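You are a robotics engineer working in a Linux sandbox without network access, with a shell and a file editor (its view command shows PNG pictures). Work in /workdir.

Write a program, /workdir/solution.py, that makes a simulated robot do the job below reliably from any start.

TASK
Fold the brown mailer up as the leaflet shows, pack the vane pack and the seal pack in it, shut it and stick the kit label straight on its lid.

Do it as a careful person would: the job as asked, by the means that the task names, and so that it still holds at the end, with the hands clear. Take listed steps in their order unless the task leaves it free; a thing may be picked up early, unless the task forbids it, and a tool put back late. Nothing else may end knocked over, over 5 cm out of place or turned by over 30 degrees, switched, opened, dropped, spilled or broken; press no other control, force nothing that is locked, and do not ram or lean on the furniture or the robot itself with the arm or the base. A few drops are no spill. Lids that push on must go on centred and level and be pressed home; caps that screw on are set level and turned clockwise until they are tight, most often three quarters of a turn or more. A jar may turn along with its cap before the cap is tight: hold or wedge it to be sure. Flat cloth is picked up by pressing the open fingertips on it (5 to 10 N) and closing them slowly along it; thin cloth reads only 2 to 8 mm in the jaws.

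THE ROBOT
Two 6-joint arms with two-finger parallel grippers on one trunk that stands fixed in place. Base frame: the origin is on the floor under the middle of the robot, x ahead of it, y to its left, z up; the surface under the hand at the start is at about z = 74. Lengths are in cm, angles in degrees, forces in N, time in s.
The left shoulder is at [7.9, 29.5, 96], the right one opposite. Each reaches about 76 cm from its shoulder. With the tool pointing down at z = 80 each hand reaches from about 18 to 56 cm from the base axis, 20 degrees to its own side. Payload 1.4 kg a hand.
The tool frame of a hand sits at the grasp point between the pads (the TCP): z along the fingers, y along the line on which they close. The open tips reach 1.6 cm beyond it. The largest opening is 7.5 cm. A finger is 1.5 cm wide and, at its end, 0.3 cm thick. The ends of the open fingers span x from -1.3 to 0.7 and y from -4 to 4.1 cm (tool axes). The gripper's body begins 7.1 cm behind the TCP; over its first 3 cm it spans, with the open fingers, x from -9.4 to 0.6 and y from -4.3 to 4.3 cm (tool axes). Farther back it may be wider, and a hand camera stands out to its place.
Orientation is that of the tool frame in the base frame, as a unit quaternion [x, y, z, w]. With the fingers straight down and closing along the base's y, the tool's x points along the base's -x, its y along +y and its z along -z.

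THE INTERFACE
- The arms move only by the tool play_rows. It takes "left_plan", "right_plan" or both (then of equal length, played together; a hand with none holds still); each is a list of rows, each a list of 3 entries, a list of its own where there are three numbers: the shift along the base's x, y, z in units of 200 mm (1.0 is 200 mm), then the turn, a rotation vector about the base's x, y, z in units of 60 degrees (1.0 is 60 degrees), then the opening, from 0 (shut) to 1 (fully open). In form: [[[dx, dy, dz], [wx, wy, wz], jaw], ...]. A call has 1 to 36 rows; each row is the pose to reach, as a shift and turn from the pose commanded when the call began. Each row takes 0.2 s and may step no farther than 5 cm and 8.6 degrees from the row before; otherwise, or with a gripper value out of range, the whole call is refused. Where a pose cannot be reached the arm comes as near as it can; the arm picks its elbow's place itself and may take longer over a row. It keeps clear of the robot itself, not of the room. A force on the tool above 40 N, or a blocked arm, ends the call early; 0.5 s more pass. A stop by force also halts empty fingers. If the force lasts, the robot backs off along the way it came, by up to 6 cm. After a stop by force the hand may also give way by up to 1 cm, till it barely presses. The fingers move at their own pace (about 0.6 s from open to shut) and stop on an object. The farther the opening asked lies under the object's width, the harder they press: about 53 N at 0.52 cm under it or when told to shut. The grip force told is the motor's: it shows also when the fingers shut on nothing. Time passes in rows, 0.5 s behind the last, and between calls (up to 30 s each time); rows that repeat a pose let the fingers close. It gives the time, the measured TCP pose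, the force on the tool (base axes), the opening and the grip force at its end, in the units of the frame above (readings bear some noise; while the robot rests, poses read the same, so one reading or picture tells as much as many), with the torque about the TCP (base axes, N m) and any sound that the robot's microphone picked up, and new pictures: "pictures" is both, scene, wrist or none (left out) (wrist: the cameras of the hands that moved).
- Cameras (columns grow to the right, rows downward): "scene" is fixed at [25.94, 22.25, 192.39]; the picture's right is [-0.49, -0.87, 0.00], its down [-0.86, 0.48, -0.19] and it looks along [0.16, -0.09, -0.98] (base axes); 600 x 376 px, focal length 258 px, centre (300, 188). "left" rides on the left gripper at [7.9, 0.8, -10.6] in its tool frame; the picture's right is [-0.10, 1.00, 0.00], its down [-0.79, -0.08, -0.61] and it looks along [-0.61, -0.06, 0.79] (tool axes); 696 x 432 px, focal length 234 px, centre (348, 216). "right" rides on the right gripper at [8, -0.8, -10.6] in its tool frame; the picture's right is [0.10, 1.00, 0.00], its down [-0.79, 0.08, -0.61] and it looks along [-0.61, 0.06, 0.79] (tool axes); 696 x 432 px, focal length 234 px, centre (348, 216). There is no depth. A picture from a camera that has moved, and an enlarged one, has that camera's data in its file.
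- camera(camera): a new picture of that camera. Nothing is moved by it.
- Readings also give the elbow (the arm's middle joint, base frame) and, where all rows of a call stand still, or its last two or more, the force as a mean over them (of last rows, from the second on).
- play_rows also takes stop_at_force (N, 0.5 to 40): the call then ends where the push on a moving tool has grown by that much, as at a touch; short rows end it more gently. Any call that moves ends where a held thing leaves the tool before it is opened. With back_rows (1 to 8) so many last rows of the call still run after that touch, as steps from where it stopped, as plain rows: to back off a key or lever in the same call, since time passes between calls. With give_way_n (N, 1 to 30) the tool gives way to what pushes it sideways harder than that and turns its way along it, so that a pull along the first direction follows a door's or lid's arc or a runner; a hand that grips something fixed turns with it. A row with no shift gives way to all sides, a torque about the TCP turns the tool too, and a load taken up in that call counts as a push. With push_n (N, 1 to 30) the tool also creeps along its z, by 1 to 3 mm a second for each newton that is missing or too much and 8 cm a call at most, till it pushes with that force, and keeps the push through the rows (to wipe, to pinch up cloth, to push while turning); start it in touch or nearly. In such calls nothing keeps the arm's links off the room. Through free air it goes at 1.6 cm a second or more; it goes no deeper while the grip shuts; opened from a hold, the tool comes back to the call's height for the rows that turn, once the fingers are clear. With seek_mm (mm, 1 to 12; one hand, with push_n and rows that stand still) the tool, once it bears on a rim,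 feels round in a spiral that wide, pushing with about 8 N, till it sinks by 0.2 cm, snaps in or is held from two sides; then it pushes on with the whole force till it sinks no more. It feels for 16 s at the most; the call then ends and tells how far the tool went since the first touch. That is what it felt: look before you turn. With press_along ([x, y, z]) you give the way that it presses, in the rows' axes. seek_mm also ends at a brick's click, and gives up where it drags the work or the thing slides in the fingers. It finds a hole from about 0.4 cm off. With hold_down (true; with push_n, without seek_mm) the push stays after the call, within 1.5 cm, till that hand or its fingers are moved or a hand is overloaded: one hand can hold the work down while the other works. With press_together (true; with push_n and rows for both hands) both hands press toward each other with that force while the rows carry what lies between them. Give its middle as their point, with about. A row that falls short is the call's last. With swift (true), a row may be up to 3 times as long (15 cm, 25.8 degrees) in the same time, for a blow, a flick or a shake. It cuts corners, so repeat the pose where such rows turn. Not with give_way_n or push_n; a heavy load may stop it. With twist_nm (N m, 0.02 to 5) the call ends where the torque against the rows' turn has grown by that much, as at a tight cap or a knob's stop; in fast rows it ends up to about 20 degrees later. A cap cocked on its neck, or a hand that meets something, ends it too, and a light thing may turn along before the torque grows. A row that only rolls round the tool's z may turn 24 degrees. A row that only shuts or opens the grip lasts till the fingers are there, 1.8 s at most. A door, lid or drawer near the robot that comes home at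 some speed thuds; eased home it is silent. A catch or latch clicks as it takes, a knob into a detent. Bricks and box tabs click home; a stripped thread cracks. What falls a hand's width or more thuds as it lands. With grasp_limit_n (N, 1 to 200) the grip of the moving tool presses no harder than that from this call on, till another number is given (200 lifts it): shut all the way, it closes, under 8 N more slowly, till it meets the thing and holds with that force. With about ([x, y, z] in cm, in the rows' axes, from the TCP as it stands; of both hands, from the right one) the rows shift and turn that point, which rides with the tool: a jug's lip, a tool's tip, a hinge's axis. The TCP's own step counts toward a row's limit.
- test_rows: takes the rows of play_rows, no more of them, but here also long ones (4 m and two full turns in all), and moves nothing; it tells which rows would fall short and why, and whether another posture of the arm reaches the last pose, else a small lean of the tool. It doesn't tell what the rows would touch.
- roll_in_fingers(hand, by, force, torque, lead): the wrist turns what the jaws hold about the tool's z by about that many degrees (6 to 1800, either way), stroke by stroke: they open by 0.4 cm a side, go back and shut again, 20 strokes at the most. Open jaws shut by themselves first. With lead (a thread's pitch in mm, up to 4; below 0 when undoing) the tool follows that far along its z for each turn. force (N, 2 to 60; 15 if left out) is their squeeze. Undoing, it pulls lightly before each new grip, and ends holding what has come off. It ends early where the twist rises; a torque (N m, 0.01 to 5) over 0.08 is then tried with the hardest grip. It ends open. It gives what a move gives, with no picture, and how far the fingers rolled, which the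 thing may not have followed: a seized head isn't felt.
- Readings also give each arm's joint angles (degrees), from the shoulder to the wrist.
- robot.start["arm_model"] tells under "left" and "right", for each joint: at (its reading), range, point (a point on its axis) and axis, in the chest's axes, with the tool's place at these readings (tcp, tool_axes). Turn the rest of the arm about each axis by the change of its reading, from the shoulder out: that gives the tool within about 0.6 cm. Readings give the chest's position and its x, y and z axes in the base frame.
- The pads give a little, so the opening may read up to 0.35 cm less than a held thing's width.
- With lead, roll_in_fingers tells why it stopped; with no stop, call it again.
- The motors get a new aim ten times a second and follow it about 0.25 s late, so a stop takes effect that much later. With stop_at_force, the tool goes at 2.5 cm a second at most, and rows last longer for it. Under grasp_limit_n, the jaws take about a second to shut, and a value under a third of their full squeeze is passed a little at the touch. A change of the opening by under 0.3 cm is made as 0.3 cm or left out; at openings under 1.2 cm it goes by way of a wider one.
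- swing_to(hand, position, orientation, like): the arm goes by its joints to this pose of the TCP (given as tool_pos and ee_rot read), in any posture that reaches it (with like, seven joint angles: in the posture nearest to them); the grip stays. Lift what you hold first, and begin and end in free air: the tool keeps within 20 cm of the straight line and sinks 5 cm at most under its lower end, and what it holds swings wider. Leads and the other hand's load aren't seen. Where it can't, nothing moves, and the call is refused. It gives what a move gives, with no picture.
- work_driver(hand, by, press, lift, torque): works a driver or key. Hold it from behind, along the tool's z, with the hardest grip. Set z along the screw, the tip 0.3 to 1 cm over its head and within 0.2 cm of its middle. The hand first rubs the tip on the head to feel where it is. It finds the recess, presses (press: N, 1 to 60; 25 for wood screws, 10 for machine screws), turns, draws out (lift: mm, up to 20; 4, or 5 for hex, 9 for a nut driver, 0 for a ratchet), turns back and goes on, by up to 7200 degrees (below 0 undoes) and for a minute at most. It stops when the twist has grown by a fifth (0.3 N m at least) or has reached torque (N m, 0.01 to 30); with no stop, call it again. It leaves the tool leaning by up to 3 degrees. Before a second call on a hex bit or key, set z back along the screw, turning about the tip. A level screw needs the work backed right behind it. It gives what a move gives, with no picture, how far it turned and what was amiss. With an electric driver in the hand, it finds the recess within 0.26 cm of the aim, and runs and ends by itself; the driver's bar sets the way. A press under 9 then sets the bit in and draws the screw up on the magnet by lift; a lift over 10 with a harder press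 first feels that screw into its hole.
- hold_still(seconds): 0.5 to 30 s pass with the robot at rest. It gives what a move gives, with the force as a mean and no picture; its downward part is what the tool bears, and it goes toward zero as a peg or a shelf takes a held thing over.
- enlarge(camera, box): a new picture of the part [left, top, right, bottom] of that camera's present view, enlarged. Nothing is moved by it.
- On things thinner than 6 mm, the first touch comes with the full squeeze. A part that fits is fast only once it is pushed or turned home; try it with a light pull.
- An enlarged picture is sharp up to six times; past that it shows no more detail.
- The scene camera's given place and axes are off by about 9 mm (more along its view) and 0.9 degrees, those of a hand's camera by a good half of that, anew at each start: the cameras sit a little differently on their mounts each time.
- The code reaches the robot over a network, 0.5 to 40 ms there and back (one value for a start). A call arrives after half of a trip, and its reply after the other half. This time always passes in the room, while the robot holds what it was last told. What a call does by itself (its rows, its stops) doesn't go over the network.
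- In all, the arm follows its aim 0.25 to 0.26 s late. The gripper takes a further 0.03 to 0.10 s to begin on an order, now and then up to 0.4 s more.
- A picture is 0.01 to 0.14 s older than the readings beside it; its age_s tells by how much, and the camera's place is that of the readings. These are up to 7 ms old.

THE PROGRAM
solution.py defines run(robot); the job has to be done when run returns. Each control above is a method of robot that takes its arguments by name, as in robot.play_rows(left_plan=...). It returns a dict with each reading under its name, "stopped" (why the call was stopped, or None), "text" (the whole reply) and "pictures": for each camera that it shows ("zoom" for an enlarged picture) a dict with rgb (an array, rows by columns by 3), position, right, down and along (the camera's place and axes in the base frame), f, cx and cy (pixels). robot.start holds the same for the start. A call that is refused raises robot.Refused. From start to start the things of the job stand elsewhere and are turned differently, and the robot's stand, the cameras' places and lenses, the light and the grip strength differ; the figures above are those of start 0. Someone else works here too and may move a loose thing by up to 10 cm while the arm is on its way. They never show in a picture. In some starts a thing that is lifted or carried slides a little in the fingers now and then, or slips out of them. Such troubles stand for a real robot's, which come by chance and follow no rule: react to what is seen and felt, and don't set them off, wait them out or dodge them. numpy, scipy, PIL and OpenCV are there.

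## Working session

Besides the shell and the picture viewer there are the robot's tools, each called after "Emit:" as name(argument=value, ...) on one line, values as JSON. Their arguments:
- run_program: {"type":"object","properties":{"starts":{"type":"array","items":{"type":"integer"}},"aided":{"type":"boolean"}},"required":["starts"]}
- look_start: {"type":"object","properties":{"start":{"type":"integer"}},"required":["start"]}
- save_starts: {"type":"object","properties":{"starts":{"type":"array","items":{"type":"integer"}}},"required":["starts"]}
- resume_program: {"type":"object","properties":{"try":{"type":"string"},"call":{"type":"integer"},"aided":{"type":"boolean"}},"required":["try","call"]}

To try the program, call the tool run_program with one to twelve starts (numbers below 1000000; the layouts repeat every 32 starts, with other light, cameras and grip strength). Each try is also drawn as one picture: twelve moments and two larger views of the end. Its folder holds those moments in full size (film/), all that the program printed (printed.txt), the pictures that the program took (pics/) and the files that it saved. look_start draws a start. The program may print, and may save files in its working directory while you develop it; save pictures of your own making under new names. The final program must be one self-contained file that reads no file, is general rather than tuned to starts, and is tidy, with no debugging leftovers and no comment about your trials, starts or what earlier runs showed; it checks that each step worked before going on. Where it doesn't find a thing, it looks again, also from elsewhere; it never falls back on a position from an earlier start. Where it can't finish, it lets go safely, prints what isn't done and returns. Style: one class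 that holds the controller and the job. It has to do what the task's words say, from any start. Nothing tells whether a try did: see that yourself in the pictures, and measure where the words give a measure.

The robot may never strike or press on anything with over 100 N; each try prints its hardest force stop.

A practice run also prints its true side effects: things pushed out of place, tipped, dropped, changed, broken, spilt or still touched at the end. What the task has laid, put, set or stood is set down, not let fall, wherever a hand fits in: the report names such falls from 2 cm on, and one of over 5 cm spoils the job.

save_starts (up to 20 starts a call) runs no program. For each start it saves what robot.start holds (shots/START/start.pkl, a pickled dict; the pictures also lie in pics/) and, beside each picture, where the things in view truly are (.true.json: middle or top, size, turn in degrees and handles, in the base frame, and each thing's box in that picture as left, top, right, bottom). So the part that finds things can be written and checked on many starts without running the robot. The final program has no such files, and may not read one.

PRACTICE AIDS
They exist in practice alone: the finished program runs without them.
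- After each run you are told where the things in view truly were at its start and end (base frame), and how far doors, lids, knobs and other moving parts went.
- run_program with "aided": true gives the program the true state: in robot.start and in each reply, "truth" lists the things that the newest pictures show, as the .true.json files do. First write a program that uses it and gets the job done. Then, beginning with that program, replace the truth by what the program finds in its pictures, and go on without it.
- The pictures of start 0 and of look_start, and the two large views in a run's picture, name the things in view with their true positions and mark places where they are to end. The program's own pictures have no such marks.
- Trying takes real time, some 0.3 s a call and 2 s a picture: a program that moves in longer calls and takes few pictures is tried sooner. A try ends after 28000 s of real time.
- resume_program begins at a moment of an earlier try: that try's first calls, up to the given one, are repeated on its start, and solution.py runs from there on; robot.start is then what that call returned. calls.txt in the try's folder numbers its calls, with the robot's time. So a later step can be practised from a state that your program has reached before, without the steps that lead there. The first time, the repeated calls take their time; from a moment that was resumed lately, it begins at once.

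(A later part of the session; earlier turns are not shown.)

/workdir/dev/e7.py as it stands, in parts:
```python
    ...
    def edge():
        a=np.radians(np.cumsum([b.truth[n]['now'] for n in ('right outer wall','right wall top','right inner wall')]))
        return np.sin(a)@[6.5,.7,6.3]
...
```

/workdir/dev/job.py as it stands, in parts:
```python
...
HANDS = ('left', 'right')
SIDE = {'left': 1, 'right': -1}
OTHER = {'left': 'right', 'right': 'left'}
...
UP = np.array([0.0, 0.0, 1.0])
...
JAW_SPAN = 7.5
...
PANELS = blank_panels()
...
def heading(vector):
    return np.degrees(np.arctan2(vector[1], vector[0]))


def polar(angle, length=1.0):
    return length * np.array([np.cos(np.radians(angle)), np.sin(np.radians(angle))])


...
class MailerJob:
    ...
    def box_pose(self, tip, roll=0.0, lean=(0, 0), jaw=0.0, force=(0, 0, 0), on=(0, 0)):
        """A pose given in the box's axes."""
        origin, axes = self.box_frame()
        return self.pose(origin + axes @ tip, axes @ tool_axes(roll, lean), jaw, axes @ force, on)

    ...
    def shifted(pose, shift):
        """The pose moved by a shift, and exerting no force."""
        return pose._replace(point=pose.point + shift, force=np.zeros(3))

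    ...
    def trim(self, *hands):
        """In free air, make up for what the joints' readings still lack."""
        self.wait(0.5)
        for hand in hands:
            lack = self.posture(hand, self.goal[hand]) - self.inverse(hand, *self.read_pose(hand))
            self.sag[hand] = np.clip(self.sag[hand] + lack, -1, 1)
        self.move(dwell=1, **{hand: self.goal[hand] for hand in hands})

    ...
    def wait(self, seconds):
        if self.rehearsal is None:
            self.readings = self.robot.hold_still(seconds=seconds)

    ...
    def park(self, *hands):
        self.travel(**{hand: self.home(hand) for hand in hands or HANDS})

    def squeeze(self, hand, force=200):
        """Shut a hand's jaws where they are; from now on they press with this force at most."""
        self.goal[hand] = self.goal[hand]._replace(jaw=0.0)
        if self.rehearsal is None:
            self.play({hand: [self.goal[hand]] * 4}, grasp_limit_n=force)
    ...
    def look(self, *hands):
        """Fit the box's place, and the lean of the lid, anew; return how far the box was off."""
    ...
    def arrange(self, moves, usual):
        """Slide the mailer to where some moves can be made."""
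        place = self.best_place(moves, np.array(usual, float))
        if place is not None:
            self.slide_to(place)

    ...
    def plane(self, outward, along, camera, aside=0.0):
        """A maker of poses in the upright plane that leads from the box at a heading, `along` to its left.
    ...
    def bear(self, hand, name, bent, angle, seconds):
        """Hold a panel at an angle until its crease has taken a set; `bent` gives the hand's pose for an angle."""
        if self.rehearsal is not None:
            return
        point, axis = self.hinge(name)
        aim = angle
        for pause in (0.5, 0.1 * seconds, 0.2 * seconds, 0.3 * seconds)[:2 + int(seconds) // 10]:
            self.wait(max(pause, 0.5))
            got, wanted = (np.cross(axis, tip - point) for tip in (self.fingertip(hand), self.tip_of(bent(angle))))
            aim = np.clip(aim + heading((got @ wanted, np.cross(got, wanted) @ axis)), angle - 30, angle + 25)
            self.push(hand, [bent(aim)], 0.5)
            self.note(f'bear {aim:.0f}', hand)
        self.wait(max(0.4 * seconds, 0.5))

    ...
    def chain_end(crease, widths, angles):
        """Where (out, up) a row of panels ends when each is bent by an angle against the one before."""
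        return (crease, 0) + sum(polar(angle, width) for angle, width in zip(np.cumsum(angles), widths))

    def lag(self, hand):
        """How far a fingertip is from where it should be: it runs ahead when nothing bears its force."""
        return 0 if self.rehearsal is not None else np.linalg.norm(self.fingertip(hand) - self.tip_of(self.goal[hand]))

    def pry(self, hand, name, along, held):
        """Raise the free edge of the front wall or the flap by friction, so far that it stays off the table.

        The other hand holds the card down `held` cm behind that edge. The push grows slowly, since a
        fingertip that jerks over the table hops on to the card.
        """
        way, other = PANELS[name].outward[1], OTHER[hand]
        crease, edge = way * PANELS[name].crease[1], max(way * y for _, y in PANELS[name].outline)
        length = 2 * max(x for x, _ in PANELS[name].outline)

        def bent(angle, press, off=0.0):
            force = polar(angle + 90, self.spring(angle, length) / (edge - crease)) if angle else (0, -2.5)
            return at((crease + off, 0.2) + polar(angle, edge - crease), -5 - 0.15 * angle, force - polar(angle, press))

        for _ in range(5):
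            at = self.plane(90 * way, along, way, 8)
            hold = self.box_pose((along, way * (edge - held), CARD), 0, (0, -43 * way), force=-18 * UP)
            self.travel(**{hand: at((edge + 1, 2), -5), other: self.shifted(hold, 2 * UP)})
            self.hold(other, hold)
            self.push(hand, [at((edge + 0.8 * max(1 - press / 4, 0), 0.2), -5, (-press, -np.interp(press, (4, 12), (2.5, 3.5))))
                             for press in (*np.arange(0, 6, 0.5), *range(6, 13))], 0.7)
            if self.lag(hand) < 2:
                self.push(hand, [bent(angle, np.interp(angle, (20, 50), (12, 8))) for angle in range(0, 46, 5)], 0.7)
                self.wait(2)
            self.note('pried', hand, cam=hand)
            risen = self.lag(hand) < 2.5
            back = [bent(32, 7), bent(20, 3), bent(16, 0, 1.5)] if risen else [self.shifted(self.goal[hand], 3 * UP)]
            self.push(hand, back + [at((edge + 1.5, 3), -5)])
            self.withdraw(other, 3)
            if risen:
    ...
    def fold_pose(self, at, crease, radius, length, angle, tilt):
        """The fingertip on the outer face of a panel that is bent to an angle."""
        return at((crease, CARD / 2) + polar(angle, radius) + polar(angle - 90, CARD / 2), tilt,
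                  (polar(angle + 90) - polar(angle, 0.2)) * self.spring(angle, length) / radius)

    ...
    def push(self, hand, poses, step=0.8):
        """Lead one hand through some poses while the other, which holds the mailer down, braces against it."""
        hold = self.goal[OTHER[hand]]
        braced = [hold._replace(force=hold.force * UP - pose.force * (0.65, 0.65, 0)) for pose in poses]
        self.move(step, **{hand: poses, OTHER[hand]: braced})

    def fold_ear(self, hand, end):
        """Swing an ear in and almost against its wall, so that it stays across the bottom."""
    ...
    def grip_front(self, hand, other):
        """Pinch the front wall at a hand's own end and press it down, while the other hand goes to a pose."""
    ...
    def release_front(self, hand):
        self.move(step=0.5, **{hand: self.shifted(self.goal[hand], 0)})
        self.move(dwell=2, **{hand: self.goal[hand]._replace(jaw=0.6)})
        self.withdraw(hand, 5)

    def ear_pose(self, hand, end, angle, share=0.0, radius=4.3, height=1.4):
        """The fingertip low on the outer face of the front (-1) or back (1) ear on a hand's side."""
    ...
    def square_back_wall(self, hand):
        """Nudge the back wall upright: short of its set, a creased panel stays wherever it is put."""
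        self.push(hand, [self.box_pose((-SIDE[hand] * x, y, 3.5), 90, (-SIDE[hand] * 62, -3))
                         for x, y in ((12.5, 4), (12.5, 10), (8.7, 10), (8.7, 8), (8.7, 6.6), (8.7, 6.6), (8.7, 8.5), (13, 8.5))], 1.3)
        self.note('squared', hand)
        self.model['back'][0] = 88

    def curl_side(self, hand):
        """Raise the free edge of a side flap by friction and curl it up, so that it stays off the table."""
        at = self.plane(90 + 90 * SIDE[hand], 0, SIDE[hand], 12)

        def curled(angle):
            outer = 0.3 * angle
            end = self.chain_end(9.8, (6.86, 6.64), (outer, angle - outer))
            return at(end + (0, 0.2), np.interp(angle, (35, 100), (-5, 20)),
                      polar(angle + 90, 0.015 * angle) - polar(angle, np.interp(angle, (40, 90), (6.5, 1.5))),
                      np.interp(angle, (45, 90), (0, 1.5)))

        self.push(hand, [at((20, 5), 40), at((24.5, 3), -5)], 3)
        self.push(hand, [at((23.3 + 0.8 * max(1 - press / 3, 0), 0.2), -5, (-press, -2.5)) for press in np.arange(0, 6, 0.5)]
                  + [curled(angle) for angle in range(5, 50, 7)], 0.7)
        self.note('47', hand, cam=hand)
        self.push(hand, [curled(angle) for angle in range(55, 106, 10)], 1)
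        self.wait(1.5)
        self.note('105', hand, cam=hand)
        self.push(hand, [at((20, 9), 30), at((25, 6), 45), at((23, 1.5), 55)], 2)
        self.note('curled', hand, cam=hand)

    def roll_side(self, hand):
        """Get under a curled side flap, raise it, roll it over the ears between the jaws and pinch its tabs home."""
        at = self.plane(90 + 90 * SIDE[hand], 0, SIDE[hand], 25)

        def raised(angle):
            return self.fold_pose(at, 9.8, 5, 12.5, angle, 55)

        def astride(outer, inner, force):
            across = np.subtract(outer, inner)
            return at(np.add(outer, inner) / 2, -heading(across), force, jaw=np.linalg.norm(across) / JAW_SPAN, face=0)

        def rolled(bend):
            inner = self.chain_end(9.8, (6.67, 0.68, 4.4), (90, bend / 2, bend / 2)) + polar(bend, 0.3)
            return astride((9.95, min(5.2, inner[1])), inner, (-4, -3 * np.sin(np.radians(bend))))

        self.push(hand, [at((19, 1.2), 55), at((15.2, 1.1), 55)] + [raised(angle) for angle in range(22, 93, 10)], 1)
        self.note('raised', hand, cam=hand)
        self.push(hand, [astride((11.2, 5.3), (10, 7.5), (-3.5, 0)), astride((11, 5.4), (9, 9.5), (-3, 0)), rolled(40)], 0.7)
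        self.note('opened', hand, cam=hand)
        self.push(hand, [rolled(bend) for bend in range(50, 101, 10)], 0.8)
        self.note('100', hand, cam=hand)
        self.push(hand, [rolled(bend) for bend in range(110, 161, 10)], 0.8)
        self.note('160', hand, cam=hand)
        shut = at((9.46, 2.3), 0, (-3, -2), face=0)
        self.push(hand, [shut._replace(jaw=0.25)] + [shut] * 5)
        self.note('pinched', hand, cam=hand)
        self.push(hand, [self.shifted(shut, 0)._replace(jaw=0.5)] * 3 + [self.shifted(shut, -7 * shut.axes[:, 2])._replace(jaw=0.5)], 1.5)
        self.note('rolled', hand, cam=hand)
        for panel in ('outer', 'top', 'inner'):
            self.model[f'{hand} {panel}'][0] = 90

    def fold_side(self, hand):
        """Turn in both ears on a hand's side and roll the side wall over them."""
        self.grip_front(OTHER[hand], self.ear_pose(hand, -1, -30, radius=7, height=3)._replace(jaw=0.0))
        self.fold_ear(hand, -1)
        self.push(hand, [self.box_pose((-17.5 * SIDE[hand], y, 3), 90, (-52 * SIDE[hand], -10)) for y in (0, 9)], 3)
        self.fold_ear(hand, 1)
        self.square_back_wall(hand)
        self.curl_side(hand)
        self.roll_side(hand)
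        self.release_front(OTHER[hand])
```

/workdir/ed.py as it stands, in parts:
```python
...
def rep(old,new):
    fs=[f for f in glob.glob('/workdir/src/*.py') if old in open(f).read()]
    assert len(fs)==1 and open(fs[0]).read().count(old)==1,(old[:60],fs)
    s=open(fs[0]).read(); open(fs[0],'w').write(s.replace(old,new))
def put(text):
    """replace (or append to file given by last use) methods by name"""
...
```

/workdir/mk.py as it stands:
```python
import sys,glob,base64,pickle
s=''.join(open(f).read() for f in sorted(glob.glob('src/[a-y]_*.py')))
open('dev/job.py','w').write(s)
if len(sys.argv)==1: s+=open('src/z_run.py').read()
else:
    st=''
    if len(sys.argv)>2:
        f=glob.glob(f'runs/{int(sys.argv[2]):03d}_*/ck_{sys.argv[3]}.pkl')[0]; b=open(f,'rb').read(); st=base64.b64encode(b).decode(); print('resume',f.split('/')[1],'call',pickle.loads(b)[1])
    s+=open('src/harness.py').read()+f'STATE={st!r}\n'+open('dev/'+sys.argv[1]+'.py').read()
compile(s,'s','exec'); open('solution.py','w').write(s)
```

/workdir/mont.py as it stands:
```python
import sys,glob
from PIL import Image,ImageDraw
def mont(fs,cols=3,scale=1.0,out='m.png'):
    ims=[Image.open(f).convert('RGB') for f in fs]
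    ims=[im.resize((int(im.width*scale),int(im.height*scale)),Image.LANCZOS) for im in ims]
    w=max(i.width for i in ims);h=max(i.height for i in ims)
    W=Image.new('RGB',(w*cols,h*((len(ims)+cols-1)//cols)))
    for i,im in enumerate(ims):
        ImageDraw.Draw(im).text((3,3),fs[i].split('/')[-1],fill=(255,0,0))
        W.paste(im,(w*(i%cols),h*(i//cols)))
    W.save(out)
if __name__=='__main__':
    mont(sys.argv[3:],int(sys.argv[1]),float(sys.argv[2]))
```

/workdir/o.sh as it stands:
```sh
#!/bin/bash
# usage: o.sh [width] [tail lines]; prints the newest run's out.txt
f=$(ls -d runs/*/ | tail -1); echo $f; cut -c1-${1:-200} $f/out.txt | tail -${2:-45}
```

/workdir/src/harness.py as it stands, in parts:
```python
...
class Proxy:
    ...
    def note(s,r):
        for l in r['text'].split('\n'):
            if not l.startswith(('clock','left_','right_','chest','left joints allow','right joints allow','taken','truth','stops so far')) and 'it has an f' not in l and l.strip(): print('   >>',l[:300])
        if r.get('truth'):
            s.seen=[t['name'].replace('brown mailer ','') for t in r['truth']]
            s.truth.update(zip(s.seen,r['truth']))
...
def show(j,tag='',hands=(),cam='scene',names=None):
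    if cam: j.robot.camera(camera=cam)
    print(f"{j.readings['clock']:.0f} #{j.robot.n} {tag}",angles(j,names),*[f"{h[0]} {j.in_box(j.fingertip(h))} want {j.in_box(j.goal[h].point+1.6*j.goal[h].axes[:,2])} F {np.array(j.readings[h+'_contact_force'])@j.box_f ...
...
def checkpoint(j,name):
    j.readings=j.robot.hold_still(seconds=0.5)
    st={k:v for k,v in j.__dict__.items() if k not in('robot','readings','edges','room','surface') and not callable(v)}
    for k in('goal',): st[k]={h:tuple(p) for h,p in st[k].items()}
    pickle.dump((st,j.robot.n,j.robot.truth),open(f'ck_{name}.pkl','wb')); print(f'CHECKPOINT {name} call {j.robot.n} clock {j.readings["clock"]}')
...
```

```bash
cd /workdir && cat > dev/x18.py <<'E'
def experiment(j):
    hand='left'; N=['left outer','left top','left inner']
    def nt(t,pic=False):
        j.wait(.5); show(j,t+f' grip {j.readings["left_grasp_force"]}',(hand,),cam='right',names=N)
    self=j
    at = self.plane(90 + 90 * SIDE[hand], 0, SIDE[hand], 25)
    self.push(hand,[at((9.95-w/2,z),0,(-3,f),jaw=w/7.5,face=0) for w,z,f in ((4.5,3,-2),(4.2,2.0,-4),(3.2,1.3,-4),(2.6,1.3,-3))]+[at((9.2,1.4),0,(-1,0),jaw=2.6/7.5,face=0)])
    for w in (1.3,2.0,1.15,2.0,1.05,2.0,0.95,2.0,0.8,2.5):
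        self.push(hand,[at((9.2,1.4),0,(-1,0),jaw=w/7.5,face=0)]*3); nt(f'w{w}')
    j.squeeze(hand,7); nt('test')
E
python mk.py x18 77 140
```

```text
resume 077_start5 call 294
```

Emit:
resume_program(try="077_start5", call=294, aided=true)

```text
start 5: the program ran to its end; ended at 539 s after 37 calls; force stops 0; side effects: sk box front is still touched; sk box left side is still touched; sk box left inner is still touched; picture: runs/081_start5/film.png
truly, at the start (base frame, cm): brown mailer middle [38.9, -1.4, 74.1], turned -93.0 degrees; vane pack middle [37.3, 35.7, 74.9], turned -81.0 degrees; brown mailer inside top [39.3, -1.4, 74.3], turned -93.0 degrees; seal pack middle [53.7, 22.4, 74.8], turned 74.0 degrees; kit label middle [55.7, -31.2, 81.5], turned -119.0 degrees; brown mailer right front ear middle [29.1, -13.2, 74.1], turned to -0.0 degrees (shut 90.0, open 0.0); brown mailer right outer wall middle [38.3, -14.4, 74.1], turned to 0.0 degrees (shut 90.0, open 0.0); brown mailer right wall top middle [38.2, -18.0, 74.1], turned to 0.0 degrees (shut 90.0, open 0.0); brown mailer front wall middle [29.6, -0.9, 74.1], turned to 0.0 degrees (shut 90.0, open 0.0); brown mailer right inner wall middle [38.0, -21.5, 74.1], turned to 0.0 degrees (shut 90.0, open 0.0); brown mailer right back ear middle [47.6, -14.0, 74.1], turned to 0.0 degrees (shut 90.0, open 0.0); brown mailer back wall middle [48.3, -1.8, 74.1], turned to -0.0 degrees (shut 90.0, open 0.0); brown mailer left front ear middle [30.2, 11.3, 74.1], turned to -0.0 degrees (shut 90.0, open 0.0); brown mailer left outer wall middle [39.5, 11.7, 74.1], turned to 0.0 degrees (shut 90.0, open 0.0); brown mailer right lid wing middle [57.1, -13.3, 74.1], turned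 to 0.0 degrees (shut 90.0, open 0.0); brown mailer lid middle [57.5, -2.2, 74.1], turned to -0.0 degrees (shut 90.0, open 0.0)
truly, at the end (base frame, cm): brown mailer middle [41.9, -4.1, 74.2], turned -91.0 degrees; vane pack middle [28.5, 54.1, 74.9], turned -180.0 degrees; brown mailer inside top [42.3, -4.1, 74.3], turned -91.0 degrees; seal pack middle [39.8, 54.2, 74.8], turned 0.0 degrees; kit label middle [55.7, -31.2, 81.5], turned -119.0 degrees; brown mailer left outer wall middle [42.0, 5.8, 77.4], turned to 89.7 degrees (shut 90.0, open 0.0); brown mailer left inner wall middle [42.0, 5.1, 77.6], turned to 99.4 degrees (shut 90.0, open 0.0); brown mailer left front ear middle [38.6, 5.5, 77.3], turned to 89.6 degrees (shut 90.0, open 0.0); brown mailer left wall top middle [42.0, 5.4, 80.7], turned to 80.9 degrees (shut 90.0, open 0.0); brown mailer left back ear middle [45.6, 5.4, 77.4], turned to 89.6 degrees (shut 90.0, open 0.0); brown mailer right front ear middle [34.8, -16.1, 77.3], turned to -15.0 degrees (shut 90.0, open 0.0); brown mailer front wall middle [35.7, -4.0, 77.4], turned to 88.7 degrees (shut 90.0, open 0.0); brown mailer right outer wall middle [41.7, -17.2, 74.2], turned to 0.2 degrees (shut 90.0, open 0.0); brown mailer back wall middle [48.2, -4.2, 77.4], turned to 87.9 degrees (shut 90.0, open 0.0); brown mailer left lid wing middle [48.6, 6.9, 86.7], turned to 0.1 degrees (shut 90.0, open 0.0); brown mailer right wall top middle [41.7, -20.8, 74.2], turned to 0.2 degrees (shut 90.0, open 0.0)
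truly, parts that move: brown mailer right front ear turns from 90 (shut) to 0 (open) degrees: -0 at the start, -15 to -0 on the way, -15 at the end; brown mailer right outer wall turns from 90 (shut) to 0 (open) degrees: 0 at the start, 0 to 0.3 on the way, 0.2 at the end; brown mailer right wall top turns from 90 (shut) to 0 (open) degrees: 0 at the start, 0 to 0.2 on the way, 0.2 at the end; brown mailer front wall turns from 90 (shut) to 0 (open) degrees: 0 at the start, 0 to 89.1 on the way, 88.7 at the end; brown mailer right inner wall turns from 90 (shut) to 0 (open) degrees: 0 at the start, 0 to 0 on the way, 0 at the end; brown mailer right back ear turns from 90 (shut) to 0 (open) degrees: 0 at the start, 0 to 0 on the way, 0 at the end; brown mailer back wall turns from 90 (shut) to 0 (open) degrees: -0 at the start, -0 to 87.9 on the way, 87.9 at the end; brown mailer left front ear turns from 90 (shut) to 0 (open) degrees: -0 at the start, -0 to 92.1 on the way, 89.6 at the end
```

```bash
cd /workdir && ./o.sh 200
```

```text
runs/081_start5/
   >> stopped in row 7 (left hand): the held thing left the tool; the commanded pose is now the measured one
   >> stopped in row 2 (left hand): the held thing left the tool; the commanded pose is now the measured one
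513 #300 w1.3 grip 4.9 lo=90 lt=70 li=108 box [41.9, -4.2] -91.0 tilt 0 l [-8.81  0.25  1.93] want [-9.2  0.   1.4] F [1.21 0.89 2.6 ] w 1.12
515 #303 w2.0 grip 0.1 lo=90 lt=70 li=108 box [41.9, -4.2] -91.0 tilt 0 l [-8.79  0.22  1.92] want [-9.2  0.   1.4] F [-1.1   0.11  0.5 ] w 2.02
517 #306 w1.15 grip 1.5 lo=90 lt=70 li=108 box [41.9, -4.2] -91.0 tilt 0 l [-8.81  0.25  1.91] want [-9.2  0.   1.4] F [0.41 0.6  1.2 ] w 1.17
520 #309 w2.0 grip 0.1 lo=90 lt=70 li=108 box [41.9, -4.2] -91.0 tilt 0 l [-8.78  0.22  1.89] want [-9.2  0.   1.4] F [-0.1  0.3  1. ] w 1.96
   >> stopped in row 2 (left hand): the held thing left the tool; the commanded pose is now the measured one
523 #313 w1.05 grip 1.5 lo=90 lt=78 li=101 box [41.9, -4.1] -91.0 tilt 0 l [-8.94  0.21  1.89] want [-9.2  0.   1.4] F [-0.39  0.6   0.4 ] w 1.03
526 #316 w2.0 grip 0.0 lo=90 lt=78 li=101 box [41.9, -4.1] -91.0 tilt 0 l [-8.76  0.17  1.82] want [-9.2  0.   1.4] F [0.61 0.89 0.8 ] w 2.05
528 #319 w0.95 grip 4.4 lo=90 lt=80 li=101 box [41.9, -4.1] -91.0 tilt 0 l [-8.99  0.11  1.82] want [-9.2  0.   1.4] F [-1.21 -0.89  1.6 ] w 0.95
531 #322 w2.0 grip 0.1 lo=90 lt=79 li=100 box [41.9, -4.1] -91.0 tilt 0 l [-8.99  0.1   1.82] want [-9.2  0.   1.4] F [-1.39  0.71  0.9 ] w 1.96
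   >> heard: click, click
533 #325 w0.8 grip 12.4 lo=90 lt=80 li=100 box [41.9, -4.1] -91.0 tilt 0 l [-8.98  0.13  1.83] want [-9.2  0.   1.4] F [-0.49  0.9   0.7 ] w 0.92
536 #328 w2.5 grip 0.2 lo=90 lt=80 li=99 box [41.9, -4.1] -91.0 tilt 0 l [-8.94  0.1   1.83] want [-9.2  0.   1.4] F [-1.1  -0.09  1.7 ] w 2.53
539 #331 test grip 6.1 lo=90 lt=81 li=99 box [41.9, -4.1] -91.0 tilt 0 l [-8.98  0.17  1.81] want [-9.2  0.   1.4] F [-0.59  1.11  1.1 ] w 0.95
real 76 cpu 1
```

```bash
cd /workdir && python - <<'E'
from ed import *
put('''    def roll_side(self, hand):
        """Get under a curled side flap, raise it and roll it over the ears between the jaws, till its tabs drop in."""
        at = self.plane(90 + 90 * SIDE[hand], 0, SIDE[hand], 25)

        def raised(angle):
            return self.fold_pose(at, 9.8, 5, 12.5, angle, 55)

        def astride(outer, inner, force):
            across = np.subtract(outer, inner)
            return at(np.add(outer, inner) / 2, -heading(across), force, jaw=np.linalg.norm(across) / JAW_SPAN, face=0)

        def rolled(bend):
            inner = self.chain_end(9.8, (6.67, 0.68, 4.4), (90, bend / 2, bend / 2)) + polar(bend, 0.3)
            return astride((9.95, min(5.2, inner[1])), inner, (-4, -3 * np.sin(np.radians(bend))))

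        def pinched(width, height=1.4, force=(-1, 0)):
            return astride((9.9, height), (9.9 - width, height), force)

        self.push(hand, [at((19, 1.2), 55), at((15.2, 1.1), 55)] + [raised(angle) for angle in range(22, 93, 10)], 1)
        self.push(hand, [astride((11.2, 5.3), (10, 7.5), (-3.5, 0)), astride((11, 5.4), (9, 9.5), (-3, 0))]
                  + [rolled(bend) for bend in range(40, 141, 10)]
                  + [pinched(width, height, (-3, -4)) for width, height in ((4.2, 2), (3.2, 1.3), (2.6, 1.3))])
        self.note('rolled', hand, cam=hand)
        for width in (1.3, 1.0, 1.5, 0.8, 1.4, 1.0):
            self.push(hand, [pinched(width)] * 4)
        self.note('pinched', hand, cam=hand)
        self.push(hand, [pinched(1.5)] * 2 + [pinched(2.6, force=(0, 0)), at((9.3, 8.5), 0, jaw=0.35, face=0)], 1.5)
        self.push(hand, [at((9, 9), 50, up=1.5)], 2)
        self.push(hand, [at((8.7, 6.8), 50, (0, -force), up=1.5) for force in (0, 6, 12, 12, 12, 0)] + [at((9, 9.5), 50, up=1.5)])
        self.note('pressed', hand, cam=hand)
        for panel in ('outer', 'top', 'inner'):
            self.model[f'{hand} {panel}'][0] = 90

    def fold_side(self, hand):
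        """Turn in both ears on a hand's side and roll the side wall over them."""
        self.grip_front(OTHER[hand], self.ear_pose(hand, -1, -30, radius=7, height=3)._replace(jaw=0.0))
        self.fold_ear(hand, -1)
        self.push(hand, [self.box_pose((-17.5 * SIDE[hand], y, 3), 90, (-52 * SIDE[hand], -10)) for y in (0, 9)], 3)
        self.fold_ear(hand, 1)
        self.square_back_wall(hand)
        self.push(hand, [self.box_pose((-15 * SIDE[hand], 0, 2), 90, (-52 * SIDE[hand], -3))]
                  + [self.ear_pose(hand, -1, angle) for angle in (45, 70, 88, 88, 60)], 2)
        self.curl_side(hand)
        self.roll_side(hand)
        self.release_front(OTHER[hand])
''')
rep("""        self.note('105', hand, cam=hand)
""","")
rep("""            self.note(f'bear {aim:.0f}', hand)
""","")
E
cat > dev/x17.py <<'E'
def experiment(j):
    for n in PANELS:
        if 'ear' in n: j.model[n][0]=-16
    for hand in HANDS:
        j.arrange(lambda:j.fold_side(hand),(41,0,-90))
        j.fold_side(hand)
        j.park(); j.look(); j.note('side'); print(j.model['box']); checkpoint(j,hand)
E
python mk.py x17 70 front
```

```text
resume 070_start5 call 238
```

Emit:
resume_program(try="070_start5", call=238, aided=true)

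```text
start 5: the program ran to its end; ended at 666 s after 131 calls; force stops 0; side effects: none; picture: runs/082_start5/film.png
truly, at the start (base frame, cm): brown mailer middle [38.9, -1.4, 74.1], turned -93.0 degrees; vane pack middle [37.3, 35.7, 74.9], turned -81.0 degrees; brown mailer inside top [39.3, -1.4, 74.3], turned -93.0 degrees; seal pack middle [53.7, 22.4, 74.8], turned 74.0 degrees; kit label middle [55.7, -31.2, 81.5], turned -119.0 degrees; brown mailer right front ear middle [29.1, -13.2, 74.1], turned to -0.0 degrees (shut 90.0, open 0.0); brown mailer right outer wall middle [38.3, -14.4, 74.1], turned to 0.0 degrees (shut 90.0, open 0.0); brown mailer right wall top middle [38.2, -18.0, 74.1], turned to 0.0 degrees (shut 90.0, open 0.0); brown mailer front wall middle [29.6, -0.9, 74.1], turned to 0.0 degrees (shut 90.0, open 0.0); brown mailer right inner wall middle [38.0, -21.5, 74.1], turned to 0.0 degrees (shut 90.0, open 0.0); brown mailer right back ear middle [47.6, -14.0, 74.1], turned to 0.0 degrees (shut 90.0, open 0.0); brown mailer back wall middle [48.3, -1.8, 74.1], turned to -0.0 degrees (shut 90.0, open 0.0); brown mailer left front ear middle [30.2, 11.3, 74.1], turned to -0.0 degrees (shut 90.0, open 0.0); brown mailer left outer wall middle [39.5, 11.7, 74.1], turned to 0.0 degrees (shut 90.0, open 0.0); brown mailer right lid wing middle [57.1, -13.3, 74.1], turned to 0.0 degrees (shut 90.0, open 0.0); brown mailer lid middle [57.5, -2.2, 74.1], turned to -0.0 degrees (shut 90.0, open 0.0)
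truly, at the end (base frame, cm): brown mailer middle [41.3, 10.1, 74.1], turned -89.0 degrees; vane pack middle [28.5, 54.1, 74.9], turned -180.0 degrees; brown mailer inside top [41.7, 10.1, 74.3], turned -89.0 degrees; seal pack middle [39.8, 54.2, 74.8], turned 0.0 degrees; kit label middle [55.7, -31.2, 81.5], turned -119.0 degrees; brown mailer left lid wing middle [47.5, 21.3, 86.7], turned to 0.1 degrees (shut 90.0, open 0.0); brown mailer left wall top middle [41.1, 19.6, 80.7], turned to 88.7 degrees (shut 90.0, open 0.0); brown mailer left front ear middle [37.8, 19.6, 77.2], turned to 89.6 degrees (shut 90.0, open 0.0); brown mailer left outer wall middle [41.1, 20.0, 77.4], turned to 89.6 degrees (shut 90.0, open 0.0); brown mailer left inner wall middle [41.2, 19.3, 77.5], turned to 90.7 degrees (shut 90.0, open 0.0); brown mailer tuck flap middle [47.1, 10.2, 95.5], turned to 12.5 degrees (shut 90.0, open 0.0); label feeder middle [58.6, -32.8, 77.7], turned -119.0 degrees; brown mailer front wall middle [35.1, 10.1, 77.4], turned to 90.4 degrees (shut 90.0, open 0.0); brown mailer lid middle [47.6, 10.2, 86.6], turned to -0.0 degrees (shut 90.0, open 0.0); brown mailer right inner wall middle [41.5, -10.1, 74.2], turned to 0.2 degrees (shut 90.0, open 0.0)
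truly, parts that move: brown mailer right front ear turns from 90 (shut) to 0 (open) degrees: -0 at the start, -15.1 to 172 on the way, 95.9 at the end; brown mailer right outer wall turns from 90 (shut) to 0 (open) degrees: 0 at the start, 0 to 0.7 on the way, 0.1 at the end; brown mailer right wall top turns from 90 (shut) to 0 (open) degrees: 0 at the start, -0.3 to 0.3 on the way, 0.3 at the end; brown mailer front wall turns from 90 (shut) to 0 (open) degrees: 0 at the start, 0 to 90.5 on the way, 90.4 at the end; brown mailer right inner wall turns from 90 (shut) to 0 (open) degrees: 0 at the start, -0.3 to 0.2 on the way, 0.2 at the end; brown mailer right back ear turns from 90 (shut) to 0 (open) degrees: 0 at the start, -18.2 to 152.5 on the way, 82.7 at the end; brown mailer back wall turns from 90 (shut) to 0 (open) degrees: -0 at the start, -0 to 89.1 on the way, 89.1 at the end; brown mailer left front ear turns from 90 (shut) to 0 (open) degrees: -0 at the start, -12.5 to 172 on the way, 89.6 at the end
```

```bash
cd /workdir && ./o.sh 190
```

```text
runs/082_start5/
place [ 41.  -4. -90.] 2.2870834875401123
444 #260 ear front=89 back=84 flap=12? lfe=97 lbe=-18 rfe=-15 rbe=-18 box [41.5, -3.8] -90.0 tilt 0 l [-12.36  -2.79   1.39] want [-12.31  -2.81   1.4 ] F [-0.18  3.1  -2.  ] w 0.0
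467 #271 ear front=89 back=74 flap=12? lfe=77 lbe=87 rfe=-15 rbe=-18? box [41.4, -3.7] -90.0 tilt 0 l [-12.44   2.78   1.45] want [-12.31   2.81   1.4 ] F [ 0.27 -3.5  -1.8 ] w 0.0
472 #273 squared front=89 back=74? flap=12? lfe=77 lbe=87 rfe=-15 rbe=-18 box [41.4, -3.7] -90.0 tilt 0 l [-13.02   8.41   3.55] want [-13.    8.5   3.5] F [ 1.55 -6.41  1.3 ] w 0.0
484 #277 47 front=90 back=89? flap=12? lfe=78 lbe=87 lo=15 lt=14 li=13 rfe=-15 rbe=-18 box [41.4, -3.7] -90.0 tilt 0 l [-21.33  -0.03   6.26] want [-21.3    0.     6.66] F [-1.98  2.82 -0.4 
492 #281 curled front=89 back=89 flap=12? lfe=79 lbe=87? lo=2 lt=42 rfe=-15 rbe=-18 box [41.4, -3.7] -90.0 tilt 0 l [-23.19   0.25   1.22] want [-23.17  -0.     1.25] F [-0.61 -0.7   2.1 ] w
503 #284 rolled front=89 back=86 flap=12? lfe=91 lbe=90 lo=90 lt=98 li=62 rfe=-15 rbe=-18? box [41.8, -4.1] -92.0 tilt 0 l [-8.03  0.13  1.87] want [-8.6  0.   1.3] F [0.71 1.69 4.7 ] w 2.71
   >> stopped in row 4 (left hand): the held thing left the tool; the commanded pose is now the measured one
   >> heard: click, click
512 #292 pinched front=89 back=88 flap=12? lfe=90 lbe=90 lo=90 lt=82 li=98 rfe=-15 rbe=-18? box [41.8, -4.0] -91.0 tilt 0 l [-9.24  0.09  1.47] want [-9.4 -0.   1.4] F [0.51 0.9  0.5 ] w 0.9
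520 #296 pressed front=89 back=88? flap=12? lfe=90 lbe=90 lo=90 lt=89 li=90 rfe=-15 rbe=-18? box [41.8, -3.9] -91.0 tilt 0 l [-8.19 -0.04  8.1 ] want [-8.25 -0.    8.06] F [ 0.21  0.8  -2.  
530 #303 side front=89? back=88? flap=12? lfe=90? lbe=90? lo=90? lt=89? li=90? rfe=-15 rbe=-18 box [41.8, -3.9] -90.0 tilt 0
[ 41.55  -3.9  -90.18]
CHECKPOINT left call 304 clock 531.0
place [ 41.  10. -90.] 2.287083487540115
581 #326 ear front=90 back=88? flap=12? lfe=90 lbe=90 lo=90 lt=89 li=90 rfe=99 rbe=-18 box [41.4, 9.9] -90.0 tilt 0 r [12.55 -3.24  1.16] want [12.31 -2.81  1.4 ] F [-1.74  5.22 -3.8 ] w 0.0
604 #337 ear front=90 back=88? flap=12? lfe=90 lbe=90 lo=90 lt=89 li=90 rfe=79 rbe=88 box [41.4, 10.0] -90.0 tilt 0 r [12.73  2.44  1.25] want [12.31  2.81  1.4 ] F [-1.92 -1.48 -3.2 ] w 0.0
609 #339 squared front=90 back=88? flap=12? lfe=90 lbe=90 lo=90 lt=89 li=90 rfe=79? rbe=88 box [41.4, 10.0] -90.0 tilt 0 r [13.33  8.07  3.1 ] want [13.   8.5  3.5] F [-1.1   9.61 -3.7 ] w 0
621 #343 47 front=90 back=89? flap=12? lfe=90 lbe=90 lo=90 lt=89 li=90 rfe=79 rbe=88 box [41.4, 10.0] -90.0 tilt 0 r [19.96 -0.58  5.65] want [21.3  -0.    6.66] F [ 3.14 -5.23  0.  ] w 0.0
629 #347 curled front=90 back=89 flap=12? lfe=90 lbe=90? lo=90 lt=89 li=90 rfe=79 rbe=88? box [41.3, 10.0] -90.0 tilt 0 r [23.46 -0.56  0.97] want [23.17  0.    1.25] F [0.01 1.3  1.8 ] w 0.
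640 #350 rolled front=90 back=89 flap=12? lfe=90 lbe=90? lo=90 lt=89 li=91 rfe=101 rbe=88 box [41.3, 10.0] -90.0 tilt 0 r [ 7.38 -1.    0.8 ] want [ 8.6 -0.   1.3] F [-2.38  1.43  0.8 ] w 2.
648 #357 pinched front=90 back=89 flap=12? lfe=90 lbe=90? lo=90 lt=89 li=91 rfe=94 rbe=85 box [41.4, 10.1] -89.0 tilt 0 r [ 9.   -0.48  1.35] want [ 9.4 -0.   1.4] F [-2.88  1.73 -2.7 ] w 1.
656 #361 pressed front=90 back=89? flap=12? lfe=90 lbe=90? lo=90 lt=89 li=91 rfe=96 rbe=83 box [41.3, 10.1] -89.0 tilt 0 r [ 8.63 -0.44  7.7 ] want [8.25 0.   8.06] F [-0.79  0.71 -1.7 ] w 0
665 #368 side front=90 back=89? flap=12 lfe=90 lbe=90? lo=90 lt=89 li=91 rfe=96? rbe=83? box [41.3, 10.1] -89.0 tilt 0
[ 41.     9.8  -89.15]
CHECKPOINT right call 369 clock 666.4
real 430 cpu 10
```

```bash
cd /workdir && python - <<'E'
from ed import *
put('''    def catch_edge(self, hand, at, edge, force):
        """Slide a fingertip over the table against an edge of the card; return whether the edge stops it.

        The push grows slowly, since a fingertip that jerks over the table hops on to the card.
        """
        self.trim(hand)
        self.push(hand, [at((edge + 0.8 * max(1 - press / 4, 0), 0.2), -5, (-press, -np.interp(press, (4, 12), (2.5, 3.5))))
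                         for press in (*np.arange(0, 6, 0.5), *range(6, force + 1))], 0.7)
        self.note('caught', hand, cam=None)
        return self.lag(hand) < force / 6

    def curl_side(self, hand):
        """Raise the free edge of a side flap by friction and curl it up, so that it stays off the table."""
        at = self.plane(90 + 90 * SIDE[hand], 0, SIDE[hand], 12)

        def curled(angle):
            outer = 0.3 * angle
            end = self.chain_end(9.8, (6.86, 6.64), (outer, angle - outer))
            return at(end + (0, 0.2), np.interp(angle, (35, 100), (-5, 20)),
                      polar(angle + 90, 0.015 * angle) - polar(angle, np.interp(angle, (10, 40, 90), (8, 6.5, 1.5))),
                      np.interp(angle, (45, 90), (0, 1.5)))

        self.push(hand, [at((20, 5), 40)], 3)
        for _ in range(5):
            self.push(hand, [at((24.5, 4), -5), at((24.3, 1.5), -5)], 3)
            if self.catch_edge(hand, at, 23.3, 8):
                self.push(hand, [curled(angle) for angle in range(5, 50, 7)], 0.7)
                self.note('47', hand, cam=hand)
                if self.lag(hand) < 1.2:
                    break
            self.push(hand, [self.shifted(self.goal[hand], 2 * UP)])
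        else:
            raise RuntimeError(f'the {hand} flap does not rise')
        self.push(hand, [curled(angle) for angle in range(55, 106, 10)], 1)
        self.wait(1.5)
        self.push(hand, [at((20, 9), 30), at((25, 6), 45), at((23, 1.5), 55)], 2)
        self.note('curled', hand, cam=hand)
''')
rep("""            self.push(hand, [at((edge + 0.8 * max(1 - press / 4, 0), 0.2), -5, (-press, -np.interp(press, (4, 12), (2.5, 3.5))))
                             for press in (*np.arange(0, 6, 0.5), *range(6, 13))], 0.7)
            if self.lag(hand) < 2:""","""            if self.catch_edge(hand, at, edge, 12):""")
rep("""        The other hand holds the card down `held` cm behind that edge. The push grows slowly, since a
        fingertip that jerks over the table hops on to the card.
""","""        The other hand holds the card down `held` cm behind that edge.
""")
rep("for angle in (45, 70, 88, 88, 60)]","for angle in (45, 70, 100, 100, 60)]")
rep('''what the joints' readings still lack."""
''','''what the joints' readings still lack."""
        if self.rehearsal is not None:
            return
''')
E
cat > dev/x17.py <<'E'
def experiment(j):
    for hand in ['right']:
        j.arrange(lambda:j.fold_side(hand),(41,0,-90))
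        j.fold_side(hand)
        j.park(); j.look(); j.note('side'); print(j.model['box']); checkpoint(j,hand)
E
python mk.py x17 82 left
```

```text
added catch_edge to /workdir/src/g_fold.py
resume 082_start5 call 304
```

Emit:
resume_program(try="082_start5", call=304, aided=true)

```text
start 5: the program ran to its end; ended at 674 s after 72 calls; force stops 0; side effects: none; picture: runs/083_start5/film.png
truly, at the start (base frame, cm): brown mailer middle [38.9, -1.4, 74.1], turned -93.0 degrees; vane pack middle [37.3, 35.7, 74.9], turned -81.0 degrees; brown mailer inside top [39.3, -1.4, 74.3], turned -93.0 degrees; seal pack middle [53.7, 22.4, 74.8], turned 74.0 degrees; kit label middle [55.7, -31.2, 81.5], turned -119.0 degrees; brown mailer right front ear middle [29.1, -13.2, 74.1], turned to -0.0 degrees (shut 90.0, open 0.0); brown mailer right outer wall middle [38.3, -14.4, 74.1], turned to 0.0 degrees (shut 90.0, open 0.0); brown mailer right wall top middle [38.2, -18.0, 74.1], turned to 0.0 degrees (shut 90.0, open 0.0); brown mailer front wall middle [29.6, -0.9, 74.1], turned to 0.0 degrees (shut 90.0, open 0.0); brown mailer right inner wall middle [38.0, -21.5, 74.1], turned to 0.0 degrees (shut 90.0, open 0.0); brown mailer right back ear middle [47.6, -14.0, 74.1], turned to 0.0 degrees (shut 90.0, open 0.0); brown mailer back wall middle [48.3, -1.8, 74.1], turned to -0.0 degrees (shut 90.0, open 0.0); brown mailer left front ear middle [30.2, 11.3, 74.1], turned to -0.0 degrees (shut 90.0, open 0.0); brown mailer left outer wall middle [39.5, 11.7, 74.1], turned to 0.0 degrees (shut 90.0, open 0.0); brown mailer right lid wing middle [57.1, -13.3, 74.1], turned to 0.0 degrees (shut 90.0, open 0.0); brown mailer lid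 middle [57.5, -2.2, 74.1], turned to -0.0 degrees (shut 90.0, open 0.0)
truly, at the end (base frame, cm): brown mailer middle [41.6, 10.4, 74.1], turned -89.0 degrees; vane pack middle [28.5, 54.1, 74.9], turned -180.0 degrees; brown mailer inside top [42.0, 10.4, 74.3], turned -89.0 degrees; seal pack middle [39.8, 54.2, 74.8], turned 0.0 degrees; kit label middle [55.7, -31.2, 81.5], turned -119.0 degrees; brown mailer left lid wing middle [47.7, 21.7, 86.7], turned to 0.1 degrees (shut 90.0, open 0.0); brown mailer left wall top middle [41.4, 20.0, 80.7], turned to 88.8 degrees (shut 90.0, open 0.0); brown mailer left front ear middle [38.0, 19.9, 77.3], turned to 89.5 degrees (shut 90.0, open 0.0); brown mailer left outer wall middle [41.4, 20.3, 77.4], turned to 89.6 degrees (shut 90.0, open 0.0); brown mailer left inner wall middle [41.4, 19.6, 77.5], turned to 90.5 degrees (shut 90.0, open 0.0); brown mailer left back ear middle [44.8, 20.0, 77.3], turned to 89.5 degrees (shut 90.0, open 0.0); brown mailer tuck flap middle [47.4, 10.6, 95.5], turned to 12.5 degrees (shut 90.0, open 0.0); label feeder middle [58.6, -32.8, 77.7], turned -119.0 degrees; brown mailer front wall middle [35.4, 10.3, 77.4], turned to 89.8 degrees (shut 90.0, open 0.0); brown mailer lid middle [47.9, 10.6, 86.6], turned to -0.0 degrees (shut 90.0, open 0.0)
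truly, parts that move: brown mailer right front ear turns from 90 (shut) to 0 (open) degrees: -0 at the start, -15.1 to 172 on the way, 89.7 at the end; brown mailer right outer wall turns from 90 (shut) to 0 (open) degrees: 0 at the start, 0 to 90.4 on the way, 89.6 at the end; brown mailer right wall top turns from 90 (shut) to 0 (open) degrees: 0 at the start, 0 to 97.2 on the way, 84.5 at the end; brown mailer front wall turns from 90 (shut) to 0 (open) degrees: 0 at the start, 0 to 90 on the way, 89.8 at the end; brown mailer right inner wall turns from 90 (shut) to 0 (open) degrees: 0 at the start, 0 to 110.7 on the way, 94.9 at the end; brown mailer right back ear turns from 90 (shut) to 0 (open) degrees: 0 at the start, -18.2 to 151.9 on the way, 89.5 at the end; brown mailer back wall turns from 90 (shut) to 0 (open) degrees: -0 at the start, -0 to 89.2 on the way, 89.2 at the end; brown mailer left front ear turns from 90 (shut) to 0 (open) degrees: -0 at the start, -12.5 to 172 on the way, 89.5 at the end
```

```bash
cd /workdir && ./o.sh 230 | sed 's/flap=.*li=[0-9?]*//'
```

```text
runs/083_start5/
place [ 41.  10. -90.] 2.287083487540115
582 #326 ear front=90 back=88?  rfe=102 rbe=-18 box [41.4, 9.9] -90.0 tilt 0 r [12.61 -3.25  1.1 ] want [12.31 -2.81  1.4 ] F [-0.58  1.91 -1.4 ] w 0.0
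605 #337 ear front=90 back=88?  rfe=82 rbe=87 box [41.5, 9.9] -90.0 tilt 0 r [12.69  2.41  1.24] want [12.31  2.81  1.4 ] F [ 0.39 -1.3   2.  ] w 0.0
610 #339 squared front=90 back=88?  rfe=82? rbe=86 box [41.4, 9.9] -90.0 tilt 0 r [13.36  8.05  2.82] want [13.   8.5  3.5] F [-0.99 -8.59  1.9 ] w 0.0
622 #345 caught front=90 back=89  rfe=84 rbe=86? box [41.4, 9.9] -90.0 tilt 0 r [22.98 -0.5   0.19] want [23.6   0.    0.23] F [ 7.49 -0.78  2.1 ] w 0.0
626 #347 47 front=90 back=89?  rfe=84 rbe=86 ro=14 rt=13 ri=12 box [41.5, 10.0] -89.0 tilt 0 r [21.49 -0.38  5.88] want [21.3  -0.    6.66] F [ 2.04  3.68 -1.6 ] w 0.0
633 #351 curled front=90 back=89  rfe=84? rbe=86? rt=43 box [41.4, 10.0] -89.0 tilt 0 r [23.33 -0.39  1.02] want [23.17  0.    1.25] F [0.52 1.49 1.9 ] w 0.0
644 #354 rolled front=90 back=89?  rfe=90 rbe=90 ro=89 rt=97 ri=65 box [41.7, 10.7] -87.0 tilt 0 r [ 7.68 -0.19  1.78] want [ 8.6 -0.   1.3] F [-3.26  4.43  2.6 ] w 2.66
   >> stopped in row 4 (right hand): the held thing left the tool; the commanded pose is now the measured one
   >> stopped in row 3 (right hand): the held thing left the tool; the commanded pose is now the measured one
   >> stopped in row 3 (right hand): the held thing left the tool; the commanded pose is now the measured one
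656 #364 pinched front=90 back=89?  rfe=90 rbe=90 ro=90 rt=78 ri=101 box [41.7, 10.5] -88.0 tilt 0 r [8.77 0.13 1.99] want [ 9.4 -0.   1.4] F [-4.16  4.14 -0.4 ] w 1.03
   >> heard: click, click
664 #368 pressed front=90 back=89?  rfe=90 rbe=90 ro=90 rt=84 ri=95 box [41.7, 10.5] -88.0 tilt 0 r [ 7.91 -0.36  8.27] want [ 8.25 -0.    8.06] F [-0.8   0.21 -2.  ] w 0.0
673 #375 side front=90 back=89?  rfe=90? rbe=90? ro=90? rt=84? ri=95? box [41.6, 10.4] -89.0 tilt 0
[ 41.35   9.78 -88.49]
CHECKPOINT right call 376 clock 674.2
real 252 cpu 6
```

```bash
cd /workdir && ls runs/083_start5/ runs/083_start5/film | head -40; python mont.py 2 1 $(ls runs/083_start5/pics/*zoom.png | tail -1) runs/002_start4/pics/006_zoom.png  runs/051_start5/c0.png $(ls runs/083_start5/pics/*right.png | tail -1)
```

```text
runs/083_start5/:
calls.txt
ck_right.pkl
film
film.png
out.txt
pics
printed.txt
solution.py

runs/083_start5/film:
00_394s.png
01_415s.png
02_465s.png
03_489s.png
04_517s.png
05_546s.png
06_582s.png
07_605s.png
08_610s.png
09_644s.png
10_673s.png
11_674s.png
```

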